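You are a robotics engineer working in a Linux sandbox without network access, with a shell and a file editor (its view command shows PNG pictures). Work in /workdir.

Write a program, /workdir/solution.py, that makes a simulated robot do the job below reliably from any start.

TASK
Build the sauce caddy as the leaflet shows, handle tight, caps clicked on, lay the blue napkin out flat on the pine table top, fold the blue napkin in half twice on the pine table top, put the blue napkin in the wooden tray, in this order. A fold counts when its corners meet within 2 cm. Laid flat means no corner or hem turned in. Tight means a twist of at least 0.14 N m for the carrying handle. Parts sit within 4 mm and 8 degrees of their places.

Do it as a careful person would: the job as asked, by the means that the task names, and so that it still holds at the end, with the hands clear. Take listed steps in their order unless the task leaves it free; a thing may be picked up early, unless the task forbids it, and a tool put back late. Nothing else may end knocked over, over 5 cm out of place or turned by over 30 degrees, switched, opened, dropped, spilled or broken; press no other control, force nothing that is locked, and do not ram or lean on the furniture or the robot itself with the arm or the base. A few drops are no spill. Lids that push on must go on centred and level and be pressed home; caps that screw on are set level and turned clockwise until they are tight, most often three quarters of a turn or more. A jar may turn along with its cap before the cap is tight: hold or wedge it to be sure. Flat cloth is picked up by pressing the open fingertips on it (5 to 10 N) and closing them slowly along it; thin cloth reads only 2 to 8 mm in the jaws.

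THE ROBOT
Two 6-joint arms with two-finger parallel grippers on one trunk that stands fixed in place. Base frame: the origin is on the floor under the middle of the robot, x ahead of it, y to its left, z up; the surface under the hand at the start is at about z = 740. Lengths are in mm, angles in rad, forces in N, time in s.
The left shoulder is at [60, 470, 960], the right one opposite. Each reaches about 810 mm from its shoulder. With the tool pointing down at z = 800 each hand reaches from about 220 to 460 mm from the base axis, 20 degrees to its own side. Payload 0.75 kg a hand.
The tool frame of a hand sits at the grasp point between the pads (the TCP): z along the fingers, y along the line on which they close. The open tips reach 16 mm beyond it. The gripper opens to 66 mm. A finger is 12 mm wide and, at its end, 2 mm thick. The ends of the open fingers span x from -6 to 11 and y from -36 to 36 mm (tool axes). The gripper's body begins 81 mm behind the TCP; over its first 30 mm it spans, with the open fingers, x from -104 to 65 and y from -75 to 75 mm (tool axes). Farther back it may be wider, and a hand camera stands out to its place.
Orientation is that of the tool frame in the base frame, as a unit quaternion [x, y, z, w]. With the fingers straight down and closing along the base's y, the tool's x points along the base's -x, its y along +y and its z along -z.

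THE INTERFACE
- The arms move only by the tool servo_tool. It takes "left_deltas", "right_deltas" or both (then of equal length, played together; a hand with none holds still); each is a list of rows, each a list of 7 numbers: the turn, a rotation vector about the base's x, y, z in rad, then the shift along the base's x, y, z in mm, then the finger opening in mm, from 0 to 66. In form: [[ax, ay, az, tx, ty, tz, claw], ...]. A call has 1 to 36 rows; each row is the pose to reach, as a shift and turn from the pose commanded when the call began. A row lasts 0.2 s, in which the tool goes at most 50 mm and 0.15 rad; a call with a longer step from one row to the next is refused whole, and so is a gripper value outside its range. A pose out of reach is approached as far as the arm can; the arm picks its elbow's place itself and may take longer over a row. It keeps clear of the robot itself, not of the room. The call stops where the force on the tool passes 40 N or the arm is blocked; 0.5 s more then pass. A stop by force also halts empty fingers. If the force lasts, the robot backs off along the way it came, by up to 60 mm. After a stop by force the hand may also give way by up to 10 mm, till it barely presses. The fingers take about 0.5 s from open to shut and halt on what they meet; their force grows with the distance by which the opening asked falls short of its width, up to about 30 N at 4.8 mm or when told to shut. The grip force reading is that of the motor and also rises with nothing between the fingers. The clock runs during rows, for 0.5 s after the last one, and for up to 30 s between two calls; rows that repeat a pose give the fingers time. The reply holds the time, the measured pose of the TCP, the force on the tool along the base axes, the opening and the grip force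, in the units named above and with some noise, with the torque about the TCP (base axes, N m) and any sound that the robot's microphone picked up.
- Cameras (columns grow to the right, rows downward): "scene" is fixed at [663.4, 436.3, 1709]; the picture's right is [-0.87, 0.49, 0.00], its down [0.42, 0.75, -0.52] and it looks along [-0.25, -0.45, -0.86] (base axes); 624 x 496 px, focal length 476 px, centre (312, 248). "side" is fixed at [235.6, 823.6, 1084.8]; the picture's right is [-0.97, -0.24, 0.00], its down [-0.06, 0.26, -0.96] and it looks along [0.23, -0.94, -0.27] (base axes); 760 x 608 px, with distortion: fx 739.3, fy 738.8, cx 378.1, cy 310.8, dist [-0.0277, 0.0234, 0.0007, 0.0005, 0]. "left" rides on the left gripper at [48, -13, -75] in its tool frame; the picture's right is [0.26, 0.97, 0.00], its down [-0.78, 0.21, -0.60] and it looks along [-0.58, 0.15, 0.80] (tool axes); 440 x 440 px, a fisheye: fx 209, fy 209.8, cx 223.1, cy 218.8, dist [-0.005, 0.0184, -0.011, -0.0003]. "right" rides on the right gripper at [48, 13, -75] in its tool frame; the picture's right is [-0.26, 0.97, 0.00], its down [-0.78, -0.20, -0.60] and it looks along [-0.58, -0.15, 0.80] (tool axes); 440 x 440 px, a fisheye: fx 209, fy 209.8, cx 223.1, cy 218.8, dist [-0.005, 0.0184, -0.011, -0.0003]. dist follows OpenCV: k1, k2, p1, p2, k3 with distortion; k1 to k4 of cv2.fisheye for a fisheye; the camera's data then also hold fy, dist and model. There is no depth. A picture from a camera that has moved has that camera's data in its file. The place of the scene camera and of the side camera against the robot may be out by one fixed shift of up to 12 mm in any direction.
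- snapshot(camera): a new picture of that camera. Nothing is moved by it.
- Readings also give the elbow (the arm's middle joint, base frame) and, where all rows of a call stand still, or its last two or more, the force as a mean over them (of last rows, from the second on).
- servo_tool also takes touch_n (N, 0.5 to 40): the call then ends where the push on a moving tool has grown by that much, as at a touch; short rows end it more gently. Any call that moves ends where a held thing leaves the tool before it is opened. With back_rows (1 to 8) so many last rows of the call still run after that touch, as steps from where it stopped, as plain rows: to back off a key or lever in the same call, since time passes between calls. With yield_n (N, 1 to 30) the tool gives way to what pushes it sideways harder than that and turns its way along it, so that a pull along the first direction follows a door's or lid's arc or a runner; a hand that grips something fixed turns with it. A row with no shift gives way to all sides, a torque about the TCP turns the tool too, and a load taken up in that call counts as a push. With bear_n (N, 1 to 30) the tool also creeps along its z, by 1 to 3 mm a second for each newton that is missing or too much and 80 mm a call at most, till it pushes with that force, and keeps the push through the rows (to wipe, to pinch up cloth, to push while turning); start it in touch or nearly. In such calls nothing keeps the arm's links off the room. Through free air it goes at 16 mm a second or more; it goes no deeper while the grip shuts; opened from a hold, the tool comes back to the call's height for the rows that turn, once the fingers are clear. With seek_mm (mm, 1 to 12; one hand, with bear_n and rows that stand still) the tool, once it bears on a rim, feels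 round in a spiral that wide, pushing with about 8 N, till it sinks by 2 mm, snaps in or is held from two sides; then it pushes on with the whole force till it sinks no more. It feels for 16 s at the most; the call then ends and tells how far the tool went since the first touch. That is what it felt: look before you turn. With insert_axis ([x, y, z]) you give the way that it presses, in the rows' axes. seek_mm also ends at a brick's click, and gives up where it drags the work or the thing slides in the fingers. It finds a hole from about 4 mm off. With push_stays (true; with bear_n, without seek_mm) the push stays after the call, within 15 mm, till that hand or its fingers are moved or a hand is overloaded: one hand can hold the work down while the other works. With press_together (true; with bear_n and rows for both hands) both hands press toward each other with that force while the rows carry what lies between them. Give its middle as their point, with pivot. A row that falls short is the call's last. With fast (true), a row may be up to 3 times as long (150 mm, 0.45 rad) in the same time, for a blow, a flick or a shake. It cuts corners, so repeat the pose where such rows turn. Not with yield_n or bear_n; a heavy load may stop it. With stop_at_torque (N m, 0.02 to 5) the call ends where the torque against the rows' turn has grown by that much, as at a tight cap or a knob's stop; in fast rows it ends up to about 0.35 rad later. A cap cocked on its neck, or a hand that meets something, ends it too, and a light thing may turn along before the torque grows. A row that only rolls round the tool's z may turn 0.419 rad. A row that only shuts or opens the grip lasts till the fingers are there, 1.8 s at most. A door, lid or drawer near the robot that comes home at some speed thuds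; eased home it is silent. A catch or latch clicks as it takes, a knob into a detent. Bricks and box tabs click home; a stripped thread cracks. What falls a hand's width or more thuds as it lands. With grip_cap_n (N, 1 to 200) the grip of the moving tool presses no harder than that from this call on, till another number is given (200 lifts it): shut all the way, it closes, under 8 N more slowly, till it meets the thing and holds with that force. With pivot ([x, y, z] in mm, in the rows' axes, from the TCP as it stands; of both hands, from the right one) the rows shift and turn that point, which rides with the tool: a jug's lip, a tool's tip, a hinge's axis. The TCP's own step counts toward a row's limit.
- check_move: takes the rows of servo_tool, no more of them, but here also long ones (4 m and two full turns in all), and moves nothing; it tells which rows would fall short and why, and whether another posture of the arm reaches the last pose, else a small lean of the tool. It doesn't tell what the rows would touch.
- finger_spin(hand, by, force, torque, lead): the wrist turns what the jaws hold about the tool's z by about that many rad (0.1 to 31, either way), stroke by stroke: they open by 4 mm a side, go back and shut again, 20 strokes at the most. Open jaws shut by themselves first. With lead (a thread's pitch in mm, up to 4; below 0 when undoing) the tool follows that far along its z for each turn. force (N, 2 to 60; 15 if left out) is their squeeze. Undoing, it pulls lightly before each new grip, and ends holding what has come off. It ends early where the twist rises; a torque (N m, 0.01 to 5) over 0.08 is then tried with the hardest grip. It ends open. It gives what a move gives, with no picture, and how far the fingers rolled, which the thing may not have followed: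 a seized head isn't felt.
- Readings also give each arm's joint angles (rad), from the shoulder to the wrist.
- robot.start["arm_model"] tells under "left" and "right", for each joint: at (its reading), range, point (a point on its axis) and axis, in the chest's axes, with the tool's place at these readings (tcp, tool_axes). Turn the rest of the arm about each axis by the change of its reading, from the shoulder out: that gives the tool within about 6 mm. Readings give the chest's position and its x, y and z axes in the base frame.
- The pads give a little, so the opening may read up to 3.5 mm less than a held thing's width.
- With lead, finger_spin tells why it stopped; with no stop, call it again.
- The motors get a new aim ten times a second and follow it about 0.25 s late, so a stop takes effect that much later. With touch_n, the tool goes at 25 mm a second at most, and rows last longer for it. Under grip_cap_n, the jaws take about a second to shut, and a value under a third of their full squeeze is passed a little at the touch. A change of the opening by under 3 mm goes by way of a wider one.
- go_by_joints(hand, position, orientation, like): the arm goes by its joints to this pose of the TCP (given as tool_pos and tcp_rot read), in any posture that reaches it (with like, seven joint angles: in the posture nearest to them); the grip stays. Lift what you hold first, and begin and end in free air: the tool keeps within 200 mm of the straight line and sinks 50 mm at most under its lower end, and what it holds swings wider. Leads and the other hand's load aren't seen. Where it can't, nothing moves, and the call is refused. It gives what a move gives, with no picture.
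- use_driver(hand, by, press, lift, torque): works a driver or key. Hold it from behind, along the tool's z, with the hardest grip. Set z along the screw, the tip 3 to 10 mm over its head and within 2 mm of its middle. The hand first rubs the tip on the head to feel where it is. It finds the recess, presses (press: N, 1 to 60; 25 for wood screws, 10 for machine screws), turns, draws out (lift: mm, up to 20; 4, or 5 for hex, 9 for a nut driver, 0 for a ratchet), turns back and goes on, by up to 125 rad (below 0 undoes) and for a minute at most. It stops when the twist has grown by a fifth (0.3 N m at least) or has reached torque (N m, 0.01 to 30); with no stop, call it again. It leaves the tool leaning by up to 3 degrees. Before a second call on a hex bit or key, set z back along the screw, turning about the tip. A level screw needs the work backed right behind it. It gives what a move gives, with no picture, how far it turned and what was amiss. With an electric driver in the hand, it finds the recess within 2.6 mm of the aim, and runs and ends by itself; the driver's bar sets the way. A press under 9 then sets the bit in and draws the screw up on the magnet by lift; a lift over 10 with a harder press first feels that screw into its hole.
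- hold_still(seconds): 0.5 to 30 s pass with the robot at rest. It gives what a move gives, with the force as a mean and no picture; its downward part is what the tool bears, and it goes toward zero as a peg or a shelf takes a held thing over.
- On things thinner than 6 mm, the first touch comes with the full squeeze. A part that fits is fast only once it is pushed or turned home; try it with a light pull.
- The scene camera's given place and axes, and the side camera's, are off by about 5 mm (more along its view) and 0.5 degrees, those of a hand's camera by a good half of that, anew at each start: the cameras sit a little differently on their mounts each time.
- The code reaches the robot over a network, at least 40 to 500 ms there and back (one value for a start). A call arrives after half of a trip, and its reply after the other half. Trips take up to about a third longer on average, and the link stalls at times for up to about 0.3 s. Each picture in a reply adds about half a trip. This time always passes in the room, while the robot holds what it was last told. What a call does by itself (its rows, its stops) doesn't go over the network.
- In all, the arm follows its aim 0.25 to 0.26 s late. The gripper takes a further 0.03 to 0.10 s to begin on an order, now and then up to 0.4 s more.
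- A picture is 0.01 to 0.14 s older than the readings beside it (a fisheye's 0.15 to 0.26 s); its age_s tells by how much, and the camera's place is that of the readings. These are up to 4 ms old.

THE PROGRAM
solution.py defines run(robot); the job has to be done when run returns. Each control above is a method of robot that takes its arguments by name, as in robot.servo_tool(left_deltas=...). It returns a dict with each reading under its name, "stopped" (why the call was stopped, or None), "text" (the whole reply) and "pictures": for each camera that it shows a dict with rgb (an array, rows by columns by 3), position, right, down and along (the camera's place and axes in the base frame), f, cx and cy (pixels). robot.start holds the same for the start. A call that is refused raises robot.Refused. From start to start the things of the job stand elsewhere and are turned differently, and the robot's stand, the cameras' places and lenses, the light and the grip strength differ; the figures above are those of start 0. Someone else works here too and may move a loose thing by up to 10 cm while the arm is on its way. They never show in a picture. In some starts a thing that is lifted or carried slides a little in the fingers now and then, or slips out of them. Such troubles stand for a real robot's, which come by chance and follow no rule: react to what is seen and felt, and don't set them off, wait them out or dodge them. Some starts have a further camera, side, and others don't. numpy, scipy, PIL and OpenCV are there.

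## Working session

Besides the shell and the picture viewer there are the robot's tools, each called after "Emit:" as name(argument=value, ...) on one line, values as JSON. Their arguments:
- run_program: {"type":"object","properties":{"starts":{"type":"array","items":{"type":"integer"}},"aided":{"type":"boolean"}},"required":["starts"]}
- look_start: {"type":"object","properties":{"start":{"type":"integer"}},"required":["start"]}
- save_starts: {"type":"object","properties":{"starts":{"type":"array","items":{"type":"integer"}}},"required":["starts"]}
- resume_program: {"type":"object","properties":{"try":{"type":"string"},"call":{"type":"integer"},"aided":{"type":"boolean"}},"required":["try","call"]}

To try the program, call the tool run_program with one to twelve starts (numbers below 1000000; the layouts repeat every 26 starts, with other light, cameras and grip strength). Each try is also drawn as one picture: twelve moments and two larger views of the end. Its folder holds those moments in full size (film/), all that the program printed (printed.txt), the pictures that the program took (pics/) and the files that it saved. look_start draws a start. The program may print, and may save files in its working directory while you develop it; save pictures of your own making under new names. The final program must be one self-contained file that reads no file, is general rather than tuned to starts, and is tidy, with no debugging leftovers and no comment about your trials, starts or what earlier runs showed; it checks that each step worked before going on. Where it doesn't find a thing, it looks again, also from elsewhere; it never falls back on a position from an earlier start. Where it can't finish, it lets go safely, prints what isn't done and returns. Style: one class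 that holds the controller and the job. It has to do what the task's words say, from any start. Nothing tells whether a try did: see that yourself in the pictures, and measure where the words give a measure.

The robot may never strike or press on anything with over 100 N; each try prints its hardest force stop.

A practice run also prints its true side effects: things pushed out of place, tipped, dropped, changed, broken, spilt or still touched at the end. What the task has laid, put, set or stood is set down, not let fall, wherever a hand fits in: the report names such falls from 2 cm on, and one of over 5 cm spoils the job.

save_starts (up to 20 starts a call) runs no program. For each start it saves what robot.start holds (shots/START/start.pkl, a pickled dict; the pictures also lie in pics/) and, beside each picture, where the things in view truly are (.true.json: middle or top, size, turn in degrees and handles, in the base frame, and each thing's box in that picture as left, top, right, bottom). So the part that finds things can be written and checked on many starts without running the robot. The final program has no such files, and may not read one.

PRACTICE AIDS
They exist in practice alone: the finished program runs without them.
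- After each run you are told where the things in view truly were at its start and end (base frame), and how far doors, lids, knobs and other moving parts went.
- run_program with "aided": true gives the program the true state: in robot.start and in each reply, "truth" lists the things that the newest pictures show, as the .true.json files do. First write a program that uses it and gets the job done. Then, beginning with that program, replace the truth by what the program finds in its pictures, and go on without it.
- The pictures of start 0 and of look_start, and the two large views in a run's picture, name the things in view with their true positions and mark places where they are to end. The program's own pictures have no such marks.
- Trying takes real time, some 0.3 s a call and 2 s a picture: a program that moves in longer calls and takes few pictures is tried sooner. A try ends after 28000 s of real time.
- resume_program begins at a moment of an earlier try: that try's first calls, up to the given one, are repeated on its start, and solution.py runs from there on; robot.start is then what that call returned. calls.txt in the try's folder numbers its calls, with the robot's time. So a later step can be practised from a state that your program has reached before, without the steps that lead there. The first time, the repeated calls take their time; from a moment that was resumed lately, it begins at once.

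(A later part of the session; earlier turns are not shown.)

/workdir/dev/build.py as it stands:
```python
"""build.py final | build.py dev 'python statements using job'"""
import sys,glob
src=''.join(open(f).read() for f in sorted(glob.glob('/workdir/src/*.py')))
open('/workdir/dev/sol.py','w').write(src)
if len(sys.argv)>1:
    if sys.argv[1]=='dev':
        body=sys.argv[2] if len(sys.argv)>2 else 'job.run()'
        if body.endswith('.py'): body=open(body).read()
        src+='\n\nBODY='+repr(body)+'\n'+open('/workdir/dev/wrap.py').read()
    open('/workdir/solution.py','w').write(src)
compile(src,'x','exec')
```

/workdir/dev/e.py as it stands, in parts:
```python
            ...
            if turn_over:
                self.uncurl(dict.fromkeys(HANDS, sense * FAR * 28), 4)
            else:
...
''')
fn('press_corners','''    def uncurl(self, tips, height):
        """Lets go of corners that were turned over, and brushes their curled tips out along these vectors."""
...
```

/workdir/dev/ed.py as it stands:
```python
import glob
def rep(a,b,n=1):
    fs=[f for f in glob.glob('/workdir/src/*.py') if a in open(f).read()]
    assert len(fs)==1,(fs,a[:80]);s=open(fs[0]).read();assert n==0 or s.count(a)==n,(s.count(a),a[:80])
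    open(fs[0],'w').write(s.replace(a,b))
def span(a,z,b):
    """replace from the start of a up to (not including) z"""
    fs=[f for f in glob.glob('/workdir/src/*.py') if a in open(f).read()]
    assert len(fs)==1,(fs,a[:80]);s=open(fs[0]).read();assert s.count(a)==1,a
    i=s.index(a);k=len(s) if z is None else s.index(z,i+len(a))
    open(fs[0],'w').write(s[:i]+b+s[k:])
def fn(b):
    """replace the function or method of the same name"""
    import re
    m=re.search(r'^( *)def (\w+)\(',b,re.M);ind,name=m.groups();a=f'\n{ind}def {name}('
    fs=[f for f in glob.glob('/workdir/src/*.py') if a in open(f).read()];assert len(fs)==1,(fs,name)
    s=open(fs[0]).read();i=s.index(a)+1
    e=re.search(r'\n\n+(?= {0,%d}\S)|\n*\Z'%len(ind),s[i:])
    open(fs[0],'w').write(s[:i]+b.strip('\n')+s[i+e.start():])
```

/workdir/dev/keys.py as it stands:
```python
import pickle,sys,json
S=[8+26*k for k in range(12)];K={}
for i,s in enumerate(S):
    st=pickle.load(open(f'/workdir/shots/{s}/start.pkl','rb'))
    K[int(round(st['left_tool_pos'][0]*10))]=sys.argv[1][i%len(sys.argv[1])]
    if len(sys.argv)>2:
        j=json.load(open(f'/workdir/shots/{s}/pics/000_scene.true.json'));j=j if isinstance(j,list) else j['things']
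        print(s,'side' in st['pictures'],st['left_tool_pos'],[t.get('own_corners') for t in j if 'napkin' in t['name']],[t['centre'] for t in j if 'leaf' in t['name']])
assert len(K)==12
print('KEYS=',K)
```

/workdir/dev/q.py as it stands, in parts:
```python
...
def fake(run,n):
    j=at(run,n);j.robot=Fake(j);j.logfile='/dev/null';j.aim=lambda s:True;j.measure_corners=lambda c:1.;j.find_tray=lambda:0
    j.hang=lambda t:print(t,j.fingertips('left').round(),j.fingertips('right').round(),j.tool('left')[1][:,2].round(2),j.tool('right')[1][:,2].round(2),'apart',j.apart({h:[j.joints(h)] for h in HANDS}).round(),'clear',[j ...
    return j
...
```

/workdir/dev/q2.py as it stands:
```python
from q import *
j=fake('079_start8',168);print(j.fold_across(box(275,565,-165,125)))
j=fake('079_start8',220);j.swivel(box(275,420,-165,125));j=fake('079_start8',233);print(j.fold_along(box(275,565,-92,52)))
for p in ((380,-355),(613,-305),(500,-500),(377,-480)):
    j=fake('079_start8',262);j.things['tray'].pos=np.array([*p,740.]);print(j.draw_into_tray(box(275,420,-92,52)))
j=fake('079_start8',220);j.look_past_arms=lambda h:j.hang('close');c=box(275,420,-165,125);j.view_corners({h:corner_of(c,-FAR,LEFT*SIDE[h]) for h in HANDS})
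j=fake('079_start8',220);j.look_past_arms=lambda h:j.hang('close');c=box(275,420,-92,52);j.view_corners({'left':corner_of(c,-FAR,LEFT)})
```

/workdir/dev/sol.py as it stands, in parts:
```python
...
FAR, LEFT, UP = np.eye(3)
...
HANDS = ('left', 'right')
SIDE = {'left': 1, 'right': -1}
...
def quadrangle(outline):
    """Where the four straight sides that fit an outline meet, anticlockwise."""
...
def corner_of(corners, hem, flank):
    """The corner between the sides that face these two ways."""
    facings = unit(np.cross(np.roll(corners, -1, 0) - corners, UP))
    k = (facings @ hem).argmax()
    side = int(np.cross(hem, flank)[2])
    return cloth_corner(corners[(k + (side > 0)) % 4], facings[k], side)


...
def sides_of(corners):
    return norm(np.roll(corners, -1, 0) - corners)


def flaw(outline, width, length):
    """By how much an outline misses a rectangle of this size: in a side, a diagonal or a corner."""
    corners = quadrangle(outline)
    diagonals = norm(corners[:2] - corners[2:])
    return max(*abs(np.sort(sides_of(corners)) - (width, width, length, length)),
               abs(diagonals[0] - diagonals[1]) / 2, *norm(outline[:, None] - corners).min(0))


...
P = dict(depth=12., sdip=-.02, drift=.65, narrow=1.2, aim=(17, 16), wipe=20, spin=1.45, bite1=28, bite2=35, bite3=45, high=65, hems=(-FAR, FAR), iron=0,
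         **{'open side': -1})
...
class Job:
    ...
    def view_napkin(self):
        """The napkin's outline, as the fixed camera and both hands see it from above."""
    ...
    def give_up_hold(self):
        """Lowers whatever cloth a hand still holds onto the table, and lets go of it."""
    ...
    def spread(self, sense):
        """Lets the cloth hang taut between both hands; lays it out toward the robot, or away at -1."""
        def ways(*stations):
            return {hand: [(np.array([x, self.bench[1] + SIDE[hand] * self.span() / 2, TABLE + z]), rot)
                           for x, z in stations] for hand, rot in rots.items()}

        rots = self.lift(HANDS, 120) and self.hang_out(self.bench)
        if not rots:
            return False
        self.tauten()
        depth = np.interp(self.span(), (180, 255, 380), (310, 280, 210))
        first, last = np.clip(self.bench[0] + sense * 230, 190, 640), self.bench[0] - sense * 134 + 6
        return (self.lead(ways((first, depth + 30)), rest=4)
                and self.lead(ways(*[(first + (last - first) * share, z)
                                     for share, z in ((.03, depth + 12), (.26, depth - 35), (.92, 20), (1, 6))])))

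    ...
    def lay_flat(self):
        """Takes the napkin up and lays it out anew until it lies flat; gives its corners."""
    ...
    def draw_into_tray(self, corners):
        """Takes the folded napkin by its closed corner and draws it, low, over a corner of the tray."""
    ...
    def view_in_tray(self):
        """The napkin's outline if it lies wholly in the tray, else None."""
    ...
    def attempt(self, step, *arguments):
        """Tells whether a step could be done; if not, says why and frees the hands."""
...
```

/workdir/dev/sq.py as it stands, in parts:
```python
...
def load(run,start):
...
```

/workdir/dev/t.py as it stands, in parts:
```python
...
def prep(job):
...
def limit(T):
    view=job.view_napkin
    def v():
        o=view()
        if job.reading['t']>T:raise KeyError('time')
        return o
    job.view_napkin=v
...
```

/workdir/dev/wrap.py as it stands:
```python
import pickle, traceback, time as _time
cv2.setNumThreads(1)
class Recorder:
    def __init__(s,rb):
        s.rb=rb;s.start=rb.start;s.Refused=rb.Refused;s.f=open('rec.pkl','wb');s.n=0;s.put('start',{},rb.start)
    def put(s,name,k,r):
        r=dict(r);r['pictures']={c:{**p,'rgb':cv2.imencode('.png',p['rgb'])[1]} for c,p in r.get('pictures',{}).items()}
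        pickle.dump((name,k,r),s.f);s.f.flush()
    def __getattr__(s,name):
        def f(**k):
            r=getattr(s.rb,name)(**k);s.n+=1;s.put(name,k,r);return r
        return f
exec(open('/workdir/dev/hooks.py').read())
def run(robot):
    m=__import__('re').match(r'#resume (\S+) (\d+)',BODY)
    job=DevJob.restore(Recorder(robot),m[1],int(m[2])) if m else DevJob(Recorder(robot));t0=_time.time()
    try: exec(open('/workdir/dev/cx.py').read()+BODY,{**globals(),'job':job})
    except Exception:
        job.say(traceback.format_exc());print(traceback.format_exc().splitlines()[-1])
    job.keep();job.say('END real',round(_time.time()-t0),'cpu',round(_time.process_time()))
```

```bash
cd /workdir/dev; cp src_bak16/* ../src/; sed -i -E "s/^fn\('press_corners',/rep('def press_corners','def uncurl');fn(/; s/^fn\('\w+',/fn(/" e.py; python3 e.py && python3 build.py && python3 q2.py 2>&1 | cut -c1-170 | head -16; grep -n "self.sense\|press_corners" sol.py
```

```text
held [542. 103. 764.] [ 552. -142.  776.] [ 0.18 -0.25 -0.95] [ 0.1   0.16 -0.98] apart 108.0 clear [array([53.]), array([65.])]
up [413. 107. 842.] [ 417. -146.  839.] [-0.03 -0.28 -0.96] [-0.01  0.13 -0.99] apart 56.0 clear [array([122.]), array([121.])]
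down [296. 103. 760.] [ 296. -143.  759.] [-0.18 -0.24 -0.95] [-0.09  0.13 -0.99] apart 88.0 clear [array([49.]), array([48.])]
open [296. 103. 760.] [ 296. -143.  759.] [-0.18 -0.24 -0.95] [-0.09  0.13 -0.99] apart 88.0 clear [array([49.]), array([48.])]
wiped [261. 139. 743.] [ 260. -179.  743.] [-0.18 -0.24 -0.95] [-0.09  0.12 -0.99] apart 158.0 clear [array([31.]), array([32.])]
off [263. 138. 846.] [ 262. -178.  846.] [-0.17 -0.24 -0.95] [-0.08  0.13 -0.99] apart 156.0 clear [array([104.]), array([102.])]
True
swivelled [543.  15. 741.] [309. -58. 741.] [ 0.28 -0.25 -0.93] [ 0.    0.03 -1.  ] apart 66.0 clear [array([25.]), array([31.])]
held [539.  24. 756.] [541. -63. 756.] [ 0.31 -0.38 -0.87] [ 0.31  0.39 -0.87] apart 12.0 clear [array([39.]), array([39.])]
up [415.  30. 841.] [416. -70. 841.] [-0.04 -0.66 -0.75] [-0.04  0.66 -0.75] apart 69.0 clear [array([118.]), array([118.])]
down [301.  25. 767.] [301. -66. 765.] [-0.29 -0.45 -0.84] [-0.29  0.45 -0.84] apart 24.0 clear [array([48.]), array([46.])]
open [301.  25. 767.] [301. -66. 765.] [-0.29 -0.45 -0.84] [-0.29  0.45 -0.84] apart 24.0 clear [array([48.]), array([46.])]
wiped [258.  68. 743.] [ 260. -107.  745.] [-0.3  -0.45 -0.84] [-0.3   0.45 -0.84] apart 107.0 clear [array([25.]), array([27.])]
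off [258.  68. 845.] [ 259. -108.  846.] [-0.3  -0.45 -0.84] [-0.29  0.45 -0.84] apart 109.0 clear [array([112.]), array([113.])]
True
held [ 284.  597. 1038.] [389. -54. 757.] [ 0.01 -0.01 -1.  ] [-0.03  0.07 -1.  ] apart 563.0 clear [array([232.]), array([47.])]
```

```bash
cd /workdir/dev; cat > body <<'E'
P.update(dict(A=dict(dip=.02,roll=.001,iron=1,beyond=12),B=dict())[key])
prep(job);limit(560)
c=job.lay_flat();del job.view_napkin
def do(step,c):
    job.say('STEP',step.__name__,key);r=step(c);job.give_up_hold();o=job.view_napkin();c=quadrangle(o)
    job.say('FLAW',flaw(o,146,290 if step==job.fold_across else 146),sides_of(c).round());return r,c
r,c=do(job.fold_across,c)
if not r:r,c=do(job.fold_across,c)
job.attempt(job.view_corners,{h:corner_of(c,-FAR,LEFT*SIDE[h]) for h in HANDS})
r,c=do(job.fold_along,c)
if not r:r,c=do(job.fold_along,c)
job.attempt(job.view_corners,{'left':corner_of(c,-FAR,LEFT)})
job.say('STEP tray');r=job.draw_into_tray(c);job.give_up_hold();o=job.view_in_tray()
E
(python3 keys.py AB; cat x2.py body) > t.py; python3 build.py dev t.py; python3 smoke.py 056_start8 | tail -3; cat smoke.py; python3 - <<'E'
from q import *
import pickle
v=pickle.load(open('/workdir/runs/088_start190/ol.pkl','rb'))[0]
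j=fake('088_start190',v['n']);k=[0]
def vn():
    k[0]+=1
    if k[0]>3:raise SystemExit
    return v['o']
j.view_napkin=vn;j.logfile='/dev/stdout';j.keep=lambda:0;j.choose_bench=lambda:np.array([420.,-20,740]);j.lay_flat()
E
```

```text
parted at (30, 'servo_tool')
27 t38 VAR A

"""smoke.py RUN : plays solution.py against a recorded run till they part"""
import sys,os,runpy,tempfile
from replay import *
d=tempfile.mkdtemp();rb=Replay('/workdir/runs/'+sys.argv[1],int(sys.argv[2]) if len(sys.argv)>2 else None);os.chdir(d)
try:runpy.run_path('/workdir/solution.py')['run'](rb)
except End as e:print('parted at',e)
if os.path.exists('log.txt'):print(''.join(open('log.txt').readlines()[-4:]))
smoothed [303. 100. 838.] [ 306. -159.  831.] [-0.01 -0.   -1.  ] [-0.11  0.09 -0.99] apart 120.0 clear [array([110.]), array([104.])]
smoothed [588. 119. 842.] [ 570. -164.  835.] [ 0.25 -0.21 -0.95] [ 0.14  0.1  -0.99] apart 130.0 clear [array([94.]), array([107.])]
taut [ 414.  109. 1065.] [ 421. -148. 1062.] [ 0.1  -0.36 -0.93] [ 0.07  0.22 -0.97] apart 160.0 clear [array([284.]), array([313.])]
open [568. 105. 752.] [ 566. -147.  752.] [ 0.05 -0.22 -0.97] [ 0.01  0.19 -0.98] apart 139.0 clear [array([41.]), array([41.])]
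wiped [619. 106. 745.] [ 618. -146.  753.] [ 0.24 -0.35 -0.91] [ 0.19  0.29 -0.94] apart 167.0 clear [array([17.]), array([38.])]
smoothed [303. 102. 821.] [ 305. -158.  824.] [-0.01  0.01 -1.  ] [-0.12  0.09 -0.99] apart 118.0 clear [array([98.]), array([100.])]
smoothed [586. 121. 829.] [ 569. -164.  827.] [ 0.23 -0.19 -0.95] [ 0.13  0.1  -0.99] apart 128.0 clear [array([89.]), array([101.])]
7] [ 0.2 -0.1 -0. ]
31 t367 LANDED {'left': [0.6, -4.1, -1.0, 0.03], 'right': [0.3, 0.2, -1.0, 0.029]}
32 t368 SHUT {'left': [-5.9, -20.4, 0.3, 0.208], 'right': [6.2, -16.8, -2.3, 0.198]}
33 t369 = pinch True gaps 2.0 2.0
33 t369 NIP [(0.006, 30.0, True), (0.006, 30.0, True)]
33 t369 = take True gaps 2.0 2.0
33 t369 > spread (-1.00)
38 t374 = spread True gaps 2.0 2.0
41 t377 > give_up_hold ()
41 t377 FLAW 26.24293286689376 [295. 285. 268. 285.] [26.  8.  5.  7.] 0.8793807050607192
41 t377 > smooth_corners ({left:rec,right:rec})
41 t377 > hover ({left:rec,right:rec})
44 t380 = hover True gaps 2.0 2.0
48 t384   settle 4 [3.4 0.3 4.8] [-0.5 -0.3  0.3]
49 t385   settle 1 [-0.7  0.7 -0.2] [-0.   0.   0.1]
52 t388 > smooth_corners ({left:rec,right:rec})
52 t388 > hover ({left:rec,right:rec})
54 t390 = hover True gaps 2.0 2.0
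55 t391   settle 1 [-0.2  0.1 -1.5] [0.1 0.2 0. ]
56 t392   settle 1 [-0.9  1.2 -1. ] [-0.1  0.1  0. ]
```

```bash
cd /workdir/dev; python3 - <<'E'
from ed import *
rep("sense * 134 + 6","sense * 126 + 6");rep("sense * FAR * 28","sense * FAR * 22")
E
python3 build.py dev t.py
```

```text
(no output)
```

Emit:
run_program(starts=[8,34,60,86,112,138,164,190,216,242,268,294], aided=true)

```text
start 8: the program ran to its end; ended at 589 s after 307 calls; force stops 0; side effects: none; picture: runs/089_start8/film.png
truly, at the start (base frame, mm): sauce caddy middle [387.0, 189.0, 760.0], turned 14.0 degrees; red squeeze bottle middle [521.0, 262.0, 787.0], turned -5.0 degrees; yellow squeeze bottle middle [565.0, 385.0, 787.0], turned -21.0 degrees; green squeeze bottle middle [473.0, 333.0, 787.0], turned -176.0 degrees; salt shaker middle [587.0, -340.0, 778.0], turned 22.0 degrees; carrying handle middle [523.0, -261.0, 811.0], turned -173.0 degrees; red nozzle cap middle [544.0, 456.0, 756.0], turned 23.0 degrees; yellow nozzle cap middle [427.0, 426.0, 756.0], turned -20.0 degrees; green nozzle cap middle [573.0, -16.0, 756.0], turned -116.0 degrees; blue napkin middle [447.0, -52.0, 761.0], its own corners [[450.0, -18.0, 741.0], [419.0, -131.0, 742.0], [411.0, -1.0, 741.0], [507.0, 41.0, 740.0]], 19% lying open; pine table top top [590.0, 0.0, 740.0], turned 90.0 degrees; tray top [377.0, -354.0, 745.0], turned -91.0 degrees; wooden tray middle [377.0, -354.0, 751.0], turned -91.0 degrees
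truly, at the end (base frame, mm): sauce caddy middle [366.0, 270.0, 760.0], turned 13.0 degrees; red squeeze bottle middle [521.0, 262.0, 787.0], turned -5.0 degrees; yellow squeeze bottle middle [565.0, 385.0, 787.0], turned -21.0 degrees; green squeeze bottle middle [473.0, 333.0, 787.0], turned -176.0 degrees; salt shaker middle [587.0, -340.0, 778.0], turned 22.0 degrees; carrying handle middle [430.0, -626.0, 811.0], turned 141.0 degrees; red nozzle cap middle [544.0, 456.0, 756.0], turned 23.0 degrees; yellow nozzle cap middle [427.0, 426.0, 756.0], turned -20.0 degrees; green nozzle cap middle [556.0, -626.0, 756.0], turned -99.0 degrees; blue napkin middle [378.0, -368.0, 749.0], its own corners [[441.0, -288.0, 747.0], [453.0, -316.0, 750.0], [454.0, -309.0, 747.0], [453.0, -317.0, 751.0]], 26% lying open; pine table top top [590.0, 0.0, 740.0], turned 90.0 degrees; tray top [377.0, -354.0, 745.0], turned -91.0 degrees; wooden tray middle [377.0, -354.0, 751.0], turned -91.0 degrees

start 34: the program ran to its end; ended at 535 s after 274 calls; force stops 0; side effects: none; picture: runs/089_start34/film.png
truly, at the start (base frame, mm): sauce caddy middle [387.0, 189.0, 760.0], turned 14.0 degrees; red squeeze bottle middle [521.0, 262.0, 787.0], turned -5.0 degrees; yellow squeeze bottle middle [565.0, 385.0, 787.0], turned -21.0 degrees; green squeeze bottle middle [473.0, 333.0, 787.0], turned -176.0 degrees; salt shaker middle [587.0, -340.0, 778.0], turned 22.0 degrees; carrying handle middle [523.0, -261.0, 811.0], turned -173.0 degrees; red nozzle cap middle [544.0, 456.0, 756.0], turned 23.0 degrees; yellow nozzle cap middle [427.0, 426.0, 756.0], turned -20.0 degrees; green nozzle cap middle [573.0, -16.0, 756.0], turned -116.0 degrees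; blue napkin middle [447.0, -52.0, 761.0], its own corners [[450.0, -18.0, 741.0], [419.0, -131.0, 742.0], [411.0, -1.0, 741.0], [507.0, 41.0, 740.0]], 19% lying open; pine table top top [590.0, 0.0, 740.0], turned 90.0 degrees; tray top [377.0, -354.0, 745.0], turned -91.0 degrees; wooden tray middle [377.0, -354.0, 751.0], turned -91.0 degrees; leaflet middle [765.0, 45.0, 873.0], turned -82.0 degrees
truly, at the end (base frame, mm): sauce caddy middle [365.0, 273.0, 760.0], turned 13.0 degrees; red squeeze bottle middle [521.0, 262.0, 787.0], turned -5.0 degrees; yellow squeeze bottle middle [565.0, 385.0, 787.0], turned -21.0 degrees; green squeeze bottle middle [473.0, 333.0, 787.0], turned -176.0 degrees; salt shaker middle [587.0, -340.0, 778.0], turned 22.0 degrees; carrying handle middle [430.0, -624.0, 811.0], turned 141.0 degrees; yellow nozzle cap middle [427.0, 426.0, 756.0], turned -20.0 degrees; green nozzle cap middle [558.0, -628.0, 756.0], turned -99.0 degrees; blue napkin middle [377.0, -360.0, 748.0], its own corners [[446.0, -294.0, 749.0], [448.0, -295.0, 748.0], [435.0, -300.0, 762.0], [437.0, -303.0, 760.0]], 25% lying open; pine table top top [590.0, 0.0, 740.0], turned 90.0 degrees; tray top [377.0, -354.0, 745.0], turned -91.0 degrees; wooden tray middle [377.0, -354.0, 751.0], turned -91.0 degrees

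start 60: the program ran to its end; ended at 561 s after 251 calls; force stops 0; side effects: none; picture: runs/089_start60/film.png
truly, at the start (base frame, mm): sauce caddy middle [387.0, 189.0, 760.0], turned 14.0 degrees; red squeeze bottle middle [521.0, 262.0, 787.0], turned -5.0 degrees; yellow squeeze bottle middle [565.0, 385.0, 787.0], turned -21.0 degrees; green squeeze bottle middle [473.0, 333.0, 787.0], turned -176.0 degrees; salt shaker middle [587.0, -340.0, 778.0], turned 22.0 degrees; carrying handle middle [523.0, -261.0, 811.0], turned -173.0 degrees; red nozzle cap middle [544.0, 456.0, 756.0], turned 23.0 degrees; yellow nozzle cap middle [427.0, 426.0, 756.0], turned -20.0 degrees; green nozzle cap middle [573.0, -16.0, 756.0], turned -116.0 degrees; blue napkin middle [447.0, -52.0, 761.0], its own corners [[450.0, -18.0, 741.0], [419.0, -131.0, 742.0], [411.0, -1.0, 741.0], [507.0, 41.0, 740.0]], 19% lying open; pine table top top [590.0, 0.0, 740.0], turned 90.0 degrees; tray top [377.0, -354.0, 745.0], turned -91.0 degrees; wooden tray middle [377.0, -354.0, 751.0], turned -91.0 degrees
truly, at the end (base frame, mm): sauce caddy middle [371.0, 272.0, 760.0], turned 13.0 degrees; red squeeze bottle middle [521.0, 262.0, 787.0], turned -5.0 degrees; yellow squeeze bottle middle [565.0, 385.0, 787.0], turned -21.0 degrees; green squeeze bottle middle [473.0, 333.0, 787.0], turned -176.0 degrees; salt shaker middle [587.0, -340.0, 778.0], turned 22.0 degrees; carrying handle middle [428.0, -626.0, 811.0], turned 140.0 degrees; red nozzle cap middle [544.0, 456.0, 756.0], turned 23.0 degrees; yellow nozzle cap middle [427.0, 426.0, 756.0], turned -20.0 degrees; green nozzle cap middle [556.0, -628.0, 756.0], turned -99.0 degrees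; blue napkin middle [415.0, 1.0, 741.0], its own corners [[567.0, -135.0, 749.0], [548.0, 132.0, 757.0], [261.0, 139.0, 744.0], [276.0, -143.0, 741.0]], 97% lying open; pine table top top [590.0, 0.0, 740.0], turned 90.0 degrees; tray top [377.0, -354.0, 745.0], turned -91.0 degrees; wooden tray middle [377.0, -354.0, 751.0], turned -91.0 degrees; leaflet middle [765.0, 45.0, 873.0], turned -82.0 degrees
KeyError: 'time'

start 86: the program ran to its end; ended at 601 s after 272 calls; force stops 0; side effects: none; picture: runs/089_start86/film.png
truly, at the start (base frame, mm): sauce caddy middle [387.0, 189.0, 760.0], turned 14.0 degrees; red squeeze bottle middle [521.0, 262.0, 787.0], turned -5.0 degrees; yellow squeeze bottle middle [565.0, 385.0, 787.0], turned -21.0 degrees; green squeeze bottle middle [473.0, 333.0, 787.0], turned -176.0 degrees; salt shaker middle [587.0, -340.0, 778.0], turned 22.0 degrees; carrying handle middle [523.0, -261.0, 811.0], turned -173.0 degrees; red nozzle cap middle [544.0, 456.0, 756.0], turned 23.0 degrees; yellow nozzle cap middle [427.0, 426.0, 756.0], turned -20.0 degrees; green nozzle cap middle [573.0, -16.0, 756.0], turned -116.0 degrees; blue napkin middle [447.0, -52.0, 761.0], its own corners [[450.0, -18.0, 741.0], [419.0, -131.0, 742.0], [411.0, -1.0, 741.0], [507.0, 41.0, 740.0]], 19% lying open; pine table top top [590.0, 0.0, 740.0], turned 90.0 degrees; tray top [377.0, -354.0, 745.0], turned -91.0 degrees; wooden tray middle [377.0, -354.0, 751.0], turned -91.0 degrees
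truly, at the end (base frame, mm): sauce caddy middle [366.0, 274.0, 760.0], turned 13.0 degrees; red squeeze bottle middle [521.0, 262.0, 787.0], turned -5.0 degrees; yellow squeeze bottle middle [565.0, 385.0, 787.0], turned -21.0 degrees; green squeeze bottle middle [473.0, 333.0, 787.0], turned -176.0 degrees; salt shaker middle [587.0, -340.0, 778.0], turned 22.0 degrees; carrying handle middle [430.0, -625.0, 811.0], turned 141.0 degrees; red nozzle cap middle [544.0, 456.0, 756.0], turned 23.0 degrees; yellow nozzle cap middle [427.0, 426.0, 756.0], turned -20.0 degrees; green nozzle cap middle [558.0, -627.0, 756.0], turned -98.0 degrees; blue napkin middle [368.0, -355.0, 749.0], its own corners [[420.0, -273.0, 746.0], [439.0, -282.0, 746.0], [441.0, -315.0, 751.0], [420.0, -290.0, 759.0]], 26% lying open; pine table top top [590.0, 0.0, 740.0], turned 90.0 degrees; tray top [377.0, -354.0, 745.0], turned -91.0 degrees; wooden tray middle [377.0, -354.0, 751.0], turned -91.0 degrees

start 112: the program ran to its end; ended at 648 s after 309 calls; force stops 0; side effects: none; picture: runs/089_start112/film.png
truly, at the start (base frame, mm): sauce caddy middle [387.0, 189.0, 760.0], turned 14.0 degrees; red squeeze bottle middle [521.0, 262.0, 787.0], turned -5.0 degrees; yellow squeeze bottle middle [565.0, 385.0, 787.0], turned -21.0 degrees; green squeeze bottle middle [473.0, 333.0, 787.0], turned -176.0 degrees; salt shaker middle [587.0, -340.0, 778.0], turned 22.0 degrees; carrying handle middle [523.0, -261.0, 811.0], turned -173.0 degrees; red nozzle cap middle [544.0, 456.0, 756.0], turned 23.0 degrees; yellow nozzle cap middle [427.0, 426.0, 756.0], turned -20.0 degrees; green nozzle cap middle [573.0, -16.0, 756.0], turned -116.0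 degrees; blue napkin middle [447.0, -52.0, 761.0], its own corners [[450.0, -18.0, 741.0], [419.0, -131.0, 742.0], [411.0, -1.0, 741.0], [507.0, 41.0, 740.0]], 19% lying open; pine table top top [590.0, 0.0, 740.0], turned 90.0 degrees; tray top [377.0, -354.0, 745.0], turned -91.0 degrees; wooden tray middle [377.0, -354.0, 751.0], turned -91.0 degrees
truly, at the end (base frame, mm): sauce caddy middle [366.0, 274.0, 760.0], turned 13.0 degrees; red squeeze bottle middle [521.0, 262.0, 787.0], turned -5.0 degrees; yellow squeeze bottle middle [565.0, 385.0, 787.0], turned -21.0 degrees; green squeeze bottle middle [473.0, 333.0, 787.0], turned -176.0 degrees; salt shaker middle [587.0, -340.0, 778.0], turned 22.0 degrees; carrying handle middle [431.0, -625.0, 811.0], turned 141.0 degrees; red nozzle cap middle [544.0, 456.0, 756.0], turned 23.0 degrees; yellow nozzle cap middle [427.0, 426.0, 756.0], turned -20.0 degrees; green nozzle cap middle [557.0, -627.0, 756.0], turned -98.0 degrees; blue napkin middle [365.0, -358.0, 749.0], its own corners [[425.0, -281.0, 750.0], [420.0, -286.0, 752.0], [418.0, -280.0, 760.0], [403.0, -304.0, 761.0]], 25% lying open; pine table top top [590.0, 0.0, 740.0], turned 90.0 degrees; tray top [378.0, -355.0, 745.0], turned -91.0 degrees; wooden tray middle [378.0, -355.0, 751.0], turned -91.0 degrees

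start 138: the program ran to its end; ended at 550 s after 276 calls; force stops 0; side effects: none; picture: runs/089_start138/film.png
truly, at the start (base frame, mm): sauce caddy middle [387.0, 189.0, 760.0], turned 14.0 degrees; red squeeze bottle middle [521.0, 262.0, 787.0], turned -5.0 degrees; yellow squeeze bottle middle [565.0, 385.0, 787.0], turned -21.0 degrees; green squeeze bottle middle [473.0, 333.0, 787.0], turned -176.0 degrees; salt shaker middle [587.0, -340.0, 778.0], turned 22.0 degrees; carrying handle middle [523.0, -261.0, 811.0], turned -173.0 degrees; red nozzle cap middle [544.0, 456.0, 756.0], turned 23.0 degrees; yellow nozzle cap middle [427.0, 426.0, 756.0], turned -20.0 degrees; green nozzle cap middle [573.0, -16.0, 756.0], turned -116.0 degrees; blue napkin middle [447.0, -52.0, 761.0], its own corners [[450.0, -18.0, 741.0], [419.0, -131.0, 742.0], [411.0, -1.0, 741.0], [507.0, 41.0, 740.0]], 19% lying open; pine table top top [590.0, 0.0, 740.0], turned 90.0 degrees; tray top [377.0, -354.0, 745.0], turned -91.0 degrees; wooden tray middle [377.0, -354.0, 751.0], turned -91.0 degrees
truly, at the end (base frame, mm): sauce caddy middle [366.0, 274.0, 760.0], turned 13.0 degrees; red squeeze bottle middle [521.0, 262.0, 787.0], turned -5.0 degrees; yellow squeeze bottle middle [565.0, 385.0, 787.0], turned -21.0 degrees; green squeeze bottle middle [473.0, 333.0, 787.0], turned -176.0 degrees; salt shaker middle [587.0, -340.0, 778.0], turned 22.0 degrees; carrying handle middle [427.0, -625.0, 811.0], turned 141.0 degrees; red nozzle cap middle [544.0, 456.0, 756.0], turned 23.0 degrees; yellow nozzle cap middle [427.0, 426.0, 756.0], turned -20.0 degrees; green nozzle cap middle [556.0, -628.0, 756.0], turned -100.0 degrees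; blue napkin middle [371.0, -363.0, 749.0], its own corners [[440.0, -296.0, 757.0], [439.0, -292.0, 746.0], [438.0, -328.0, 760.0], [435.0, -296.0, 759.0]], 26% lying open; pine table top top [590.0, 0.0, 740.0], turned 90.0 degrees; tray top [377.0, -354.0, 745.0], turned -91.0 degrees; wooden tray middle [377.0, -354.0, 751.0], turned -91.0 degrees

start 164: the program ran to its end; ended at 606 s after 290 calls; force stops 1, the hardest at 40 N; side effects: none; picture: runs/089_start164/film.png
truly, at the start (base frame, mm): sauce caddy middle [387.0, 189.0, 760.0], turned 14.0 degrees; red squeeze bottle middle [521.0, 262.0, 787.0], turned -5.0 degrees; yellow squeeze bottle middle [565.0, 385.0, 787.0], turned -21.0 degrees; green squeeze bottle middle [473.0, 333.0, 787.0], turned -176.0 degrees; salt shaker middle [587.0, -340.0, 778.0], turned 22.0 degrees; carrying handle middle [523.0, -261.0, 811.0], turned -173.0 degrees; red nozzle cap middle [544.0, 456.0, 756.0], turned 23.0 degrees; yellow nozzle cap middle [427.0, 426.0, 756.0], turned -20.0 degrees; green nozzle cap middle [573.0, -16.0, 756.0], turned -116.0 degrees; blue napkin middle [447.0, -52.0, 761.0], its own corners [[450.0, -18.0, 741.0], [419.0, -131.0, 742.0], [411.0, -1.0, 741.0], [507.0, 41.0, 740.0]], 19% lying open; pine table top top [590.0, 0.0, 740.0], turned 90.0 degrees; tray top [377.0, -354.0, 745.0], turned -91.0 degrees; wooden tray middle [377.0, -354.0, 751.0], turned -91.0 degrees
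truly, at the end (base frame, mm): sauce caddy middle [365.0, 273.0, 760.0], turned 13.0 degrees; red squeeze bottle middle [526.0, 266.0, 787.0], turned 1.0 degrees; yellow squeeze bottle middle [565.0, 385.0, 787.0], turned -21.0 degrees; green squeeze bottle middle [473.0, 333.0, 787.0], turned -176.0 degrees; salt shaker middle [587.0, -340.0, 778.0], turned 22.0 degrees; carrying handle middle [430.0, -625.0, 811.0], turned 141.0 degrees; red nozzle cap middle [544.0, 456.0, 756.0], turned 23.0 degrees; yellow nozzle cap middle [427.0, 426.0, 756.0], turned -20.0 degrees; green nozzle cap middle [555.0, -628.0, 756.0], turned -96.0 degrees; blue napkin middle [438.0, -15.0, 742.0], its own corners [[583.0, -158.0, 757.0], [560.0, 115.0, 756.0], [291.0, 119.0, 741.0], [314.0, -135.0, 753.0]], 93% lying open; pine table top top [590.0, 0.0, 740.0], turned 90.0 degrees; tray top [377.0, -354.0, 745.0], turned -91.0 degrees; wooden tray middle [377.0, -354.0, 751.0], turned -91.0 degrees; leaflet middle [765.0, 45.0, 873.0], turned -82.0 degrees
KeyError: 'time'

start 190: the program ran to its end; ended at 676 s after 336 calls; force stops 0; side effects: none; picture: runs/089_start190/film.png
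truly, at the start (base frame, mm): sauce caddy middle [387.0, 189.0, 760.0], turned 14.0 degrees; red squeeze bottle middle [521.0, 262.0, 787.0], turned -5.0 degrees; yellow squeeze bottle middle [565.0, 385.0, 787.0], turned -21.0 degrees; green squeeze bottle middle [473.0, 333.0, 787.0], turned -176.0 degrees; salt shaker middle [587.0, -340.0, 778.0], turned 22.0 degrees; carrying handle middle [523.0, -261.0, 811.0], turned -173.0 degrees; red nozzle cap middle [544.0, 456.0, 756.0], turned 23.0 degrees; yellow nozzle cap middle [427.0, 426.0, 756.0], turned -20.0 degrees; green nozzle cap middle [573.0, -16.0, 756.0], turned -116.0 degrees; blue napkin middle [447.0, -52.0, 761.0], its own corners [[450.0, -18.0, 741.0], [419.0, -131.0, 742.0], [411.0, -1.0, 741.0], [507.0, 41.0, 740.0]], 19% lying open; pine table top top [590.0, 0.0, 740.0], turned 90.0 degrees; tray top [377.0, -354.0, 745.0], turned -91.0 degrees; wooden tray middle [377.0, -354.0, 751.0], turned -91.0 degrees; leaflet middle [765.0, 45.0, 873.0], turned -82.0 degrees
truly, at the end (base frame, mm): sauce caddy middle [364.0, 271.0, 760.0], turned 13.0 degrees; red squeeze bottle middle [521.0, 262.0, 787.0], turned -5.0 degrees; yellow squeeze bottle middle [565.0, 385.0, 787.0], turned -21.0 degrees; green squeeze bottle middle [473.0, 333.0, 787.0], turned -176.0 degrees; salt shaker middle [587.0, -340.0, 778.0], turned 22.0 degrees; carrying handle middle [429.0, -625.0, 811.0], turned 141.0 degrees; red nozzle cap middle [544.0, 456.0, 756.0], turned 23.0 degrees; yellow nozzle cap middle [427.0, 426.0, 756.0], turned -20.0 degrees; green nozzle cap middle [555.0, -627.0, 756.0], turned -100.0 degrees; blue napkin middle [373.0, -356.0, 749.0], its own corners [[449.0, -283.0, 754.0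], [415.0, -278.0, 750.0], [435.0, -324.0, 750.0], [431.0, -304.0, 753.0]], 28% lying open; pine table top top [590.0, 0.0, 740.0], turned 90.0 degrees; tray top [377.0, -354.0, 745.0], turned -91.0 degrees; wooden tray middle [377.0, -354.0, 751.0], turned -91.0 degrees

start 216: the program ran to its end; ended at 589 s after 285 calls; force stops 0; side effects: none; picture: runs/089_start216/film.png
truly, at the start (base frame, mm): sauce caddy middle [387.0, 189.0, 760.0], turned 14.0 degrees; red squeeze bottle middle [521.0, 262.0, 787.0], turned -5.0 degrees; yellow squeeze bottle middle [565.0, 385.0, 787.0], turned -21.0 degrees; green squeeze bottle middle [473.0, 333.0, 787.0], turned -176.0 degrees; salt shaker middle [587.0, -340.0, 778.0], turned 22.0 degrees; carrying handle middle [523.0, -261.0, 811.0], turned -173.0 degrees; red nozzle cap middle [544.0, 456.0, 756.0], turned 23.0 degrees; yellow nozzle cap middle [427.0, 426.0, 756.0], turned -20.0 degrees; green nozzle cap middle [573.0, -16.0, 756.0], turned -116.0 degrees; blue napkin middle [447.0, -52.0, 761.0], its own corners [[450.0, -18.0, 741.0], [419.0, -131.0, 742.0], [411.0, -1.0, 741.0], [507.0, 41.0, 740.0]], 19% lying open; pine table top top [590.0, 0.0, 740.0], turned 90.0 degrees; tray top [377.0, -354.0, 745.0], turned -91.0 degrees; wooden tray middle [377.0, -354.0, 751.0], turned -91.0 degrees
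truly, at the end (base frame, mm): sauce caddy middle [366.0, 273.0, 760.0], turned 13.0 degrees; red squeeze bottle middle [521.0, 262.0, 787.0], turned -5.0 degrees; yellow squeeze bottle middle [565.0, 385.0, 787.0], turned -21.0 degrees; green squeeze bottle middle [473.0, 333.0, 787.0], turned -176.0 degrees; salt shaker middle [587.0, -340.0, 778.0], turned 22.0 degrees; carrying handle middle [428.0, -625.0, 811.0], turned 140.0 degrees; red nozzle cap middle [544.0, 456.0, 756.0], turned 23.0 degrees; yellow nozzle cap middle [427.0, 426.0, 756.0], turned -20.0 degrees; green nozzle cap middle [555.0, -627.0, 756.0], turned -99.0 degrees; blue napkin middle [373.0, -361.0, 749.0], its own corners [[441.0, -294.0, 759.0], [444.0, -289.0, 746.0], [424.0, -395.0, 765.0], [429.0, -292.0, 755.0]], 26% lying open; pine table top top [590.0, 0.0, 740.0], turned 90.0 degrees; tray top [377.0, -354.0, 745.0], turned -91.0 degrees; wooden tray middle [377.0, -354.0, 751.0], turned -91.0 degrees

start 242: the program ran to its end; ended at 579 s after 249 calls; force stops 0; side effects: none; picture: runs/089_start242/film.png
truly, at the start (base frame, mm): sauce caddy middle [387.0, 189.0, 760.0], turned 14.0 degrees; red squeeze bottle middle [521.0, 262.0, 787.0], turned -5.0 degrees; yellow squeeze bottle middle [565.0, 385.0, 787.0], turned -21.0 degrees; green squeeze bottle middle [473.0, 333.0, 787.0], turned -176.0 degrees; salt shaker middle [587.0, -340.0, 778.0], turned 22.0 degrees; carrying handle middle [523.0, -261.0, 811.0], turned -173.0 degrees; red nozzle cap middle [544.0, 456.0, 756.0], turned 23.0 degrees; yellow nozzle cap middle [427.0, 426.0, 756.0], turned -20.0 degrees; green nozzle cap middle [573.0, -16.0, 756.0], turned -116.0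 degrees; blue napkin middle [447.0, -52.0, 761.0], its own corners [[450.0, -18.0, 741.0], [419.0, -131.0, 742.0], [411.0, -1.0, 741.0], [507.0, 41.0, 740.0]], 19% lying open; pine table top top [590.0, 0.0, 740.0], turned 90.0 degrees; tray top [377.0, -354.0, 745.0], turned -91.0 degrees; wooden tray middle [377.0, -354.0, 751.0], turned -91.0 degrees
truly, at the end (base frame, mm): sauce caddy middle [364.0, 274.0, 760.0], turned 13.0 degrees; red squeeze bottle middle [521.0, 262.0, 787.0], turned -5.0 degrees; yellow squeeze bottle middle [565.0, 385.0, 787.0], turned -21.0 degrees; green squeeze bottle middle [473.0, 333.0, 787.0], turned -176.0 degrees; salt shaker middle [587.0, -340.0, 778.0], turned 22.0 degrees; carrying handle middle [429.0, -626.0, 811.0], turned 142.0 degrees; red nozzle cap middle [544.0, 456.0, 756.0], turned 23.0 degrees; yellow nozzle cap middle [427.0, 426.0, 756.0], turned -20.0 degrees; blue napkin middle [379.0, -12.0, 741.0], its own corners [[519.0, -155.0, 741.0], [254.0, -134.0, 741.0], [228.0, 132.0, 743.0], [509.0, 121.0, 758.0]], 95% lying open; pine table top top [590.0, 0.0, 740.0], turned 90.0 degrees; tray top [377.0, -354.0, 745.0], turned -91.0 degrees; wooden tray middle [377.0, -354.0, 751.0], turned -91.0 degrees
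KeyError: 'time'

start 268: the program ran to its end; ended at 561 s after 258 calls; force stops 0; side effects: none; picture: runs/089_start268/film.png
truly, at the start (base frame, mm): sauce caddy middle [387.0, 189.0, 760.0], turned 14.0 degrees; red squeeze bottle middle [521.0, 262.0, 787.0], turned -5.0 degrees; yellow squeeze bottle middle [565.0, 385.0, 787.0], turned -21.0 degrees; green squeeze bottle middle [473.0, 333.0, 787.0], turned -176.0 degrees; salt shaker middle [587.0, -340.0, 778.0], turned 22.0 degrees; carrying handle middle [523.0, -261.0, 811.0], turned -173.0 degrees; red nozzle cap middle [544.0, 456.0, 756.0], turned 23.0 degrees; yellow nozzle cap middle [427.0, 426.0, 756.0], turned -20.0 degrees; green nozzle cap middle [573.0, -16.0, 756.0], turned -116.0 degrees; blue napkin middle [447.0, -52.0, 761.0], its own corners [[450.0, -18.0, 741.0], [419.0, -131.0, 742.0], [411.0, -1.0, 741.0], [507.0, 41.0, 740.0]], 19% lying open; pine table top top [590.0, 0.0, 740.0], turned 90.0 degrees; tray top [377.0, -354.0, 745.0], turned -91.0 degrees; wooden tray middle [377.0, -354.0, 751.0], turned -91.0 degrees
truly, at the end (base frame, mm): sauce caddy middle [367.0, 273.0, 760.0], turned 13.0 degrees; red squeeze bottle middle [521.0, 262.0, 787.0], turned -5.0 degrees; yellow squeeze bottle middle [565.0, 385.0, 787.0], turned -21.0 degrees; green squeeze bottle middle [473.0, 333.0, 787.0], turned -176.0 degrees; salt shaker middle [587.0, -340.0, 778.0], turned 22.0 degrees; carrying handle middle [429.0, -625.0, 811.0], turned 146.0 degrees; red nozzle cap middle [544.0, 456.0, 756.0], turned 23.0 degrees; yellow nozzle cap middle [427.0, 426.0, 756.0], turned -20.0 degrees; green nozzle cap middle [556.0, -627.0, 756.0], turned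 -98.0 degrees; blue napkin middle [462.0, -33.0, 743.0], its own corners [[554.0, 115.0, 741.0], [612.0, -172.0, 741.0], [324.0, -179.0, 741.0], [338.0, 96.0, 741.0]], 92% lying open; pine table top top [590.0, 0.0, 740.0], turned 90.0 degrees; tray top [377.0, -354.0, 745.0], turned -91.0 degrees; wooden tray middle [377.0, -354.0, 751.0], turned -91.0 degrees; leaflet middle [765.0, 45.0, 873.0], turned -82.0 degrees
KeyError: 'time'

start 294: the program ran to its end; ended at 596 s after 300 calls; force stops 0; side effects: none; picture: runs/089_start294/film.png
truly, at the start (base frame, mm): sauce caddy middle [387.0, 189.0, 760.0], turned 14.0 degrees; red squeeze bottle middle [521.0, 262.0, 787.0], turned -5.0 degrees; yellow squeeze bottle middle [565.0, 385.0, 787.0], turned -21.0 degrees; green squeeze bottle middle [473.0, 333.0, 787.0], turned -176.0 degrees; salt shaker middle [587.0, -340.0, 778.0], turned 22.0 degrees; carrying handle middle [523.0, -261.0, 811.0], turned -173.0 degrees; red nozzle cap middle [544.0, 456.0, 756.0], turned 23.0 degrees; yellow nozzle cap middle [427.0, 426.0, 756.0], turned -20.0 degrees; green nozzle cap middle [573.0, -16.0, 756.0], turned -116.0 degrees; blue napkin middle [447.0, -52.0, 761.0], its own corners [[450.0, -18.0, 741.0], [419.0, -131.0, 742.0], [411.0, -1.0, 741.0], [507.0, 41.0, 740.0]], 19% lying open; pine table top top [590.0, 0.0, 740.0], turned 90.0 degrees; tray top [377.0, -354.0, 745.0], turned -91.0 degrees; wooden tray middle [377.0, -354.0, 751.0], turned -91.0 degrees
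truly, at the end (base frame, mm): sauce caddy middle [367.0, 275.0, 760.0], turned 13.0 degrees; red squeeze bottle middle [521.0, 262.0, 787.0], turned -5.0 degrees; yellow squeeze bottle middle [565.0, 385.0, 787.0], turned -21.0 degrees; green squeeze bottle middle [473.0, 333.0, 787.0], turned -176.0 degrees; salt shaker middle [587.0, -340.0, 778.0], turned 22.0 degrees; carrying handle middle [430.0, -625.0, 811.0], turned 140.0 degrees; red nozzle cap middle [544.0, 456.0, 756.0], turned 23.0 degrees; yellow nozzle cap middle [427.0, 426.0, 756.0], turned -20.0 degrees; blue napkin middle [366.0, -26.0, 741.0], its own corners [[221.0, -149.0, 715.0], [271.0, 112.0, 741.0], [515.0, 81.0, 754.0], [491.0, -170.0, 755.0]], 91% lying open; pine table top top [590.0, 0.0, 740.0], turned 90.0 degrees; tray top [377.0, -354.0, 745.0], turned -91.0 degrees; wooden tray middle [377.0, -354.0, 751.0], turned -91.0 degrees
KeyError: 'time'
```

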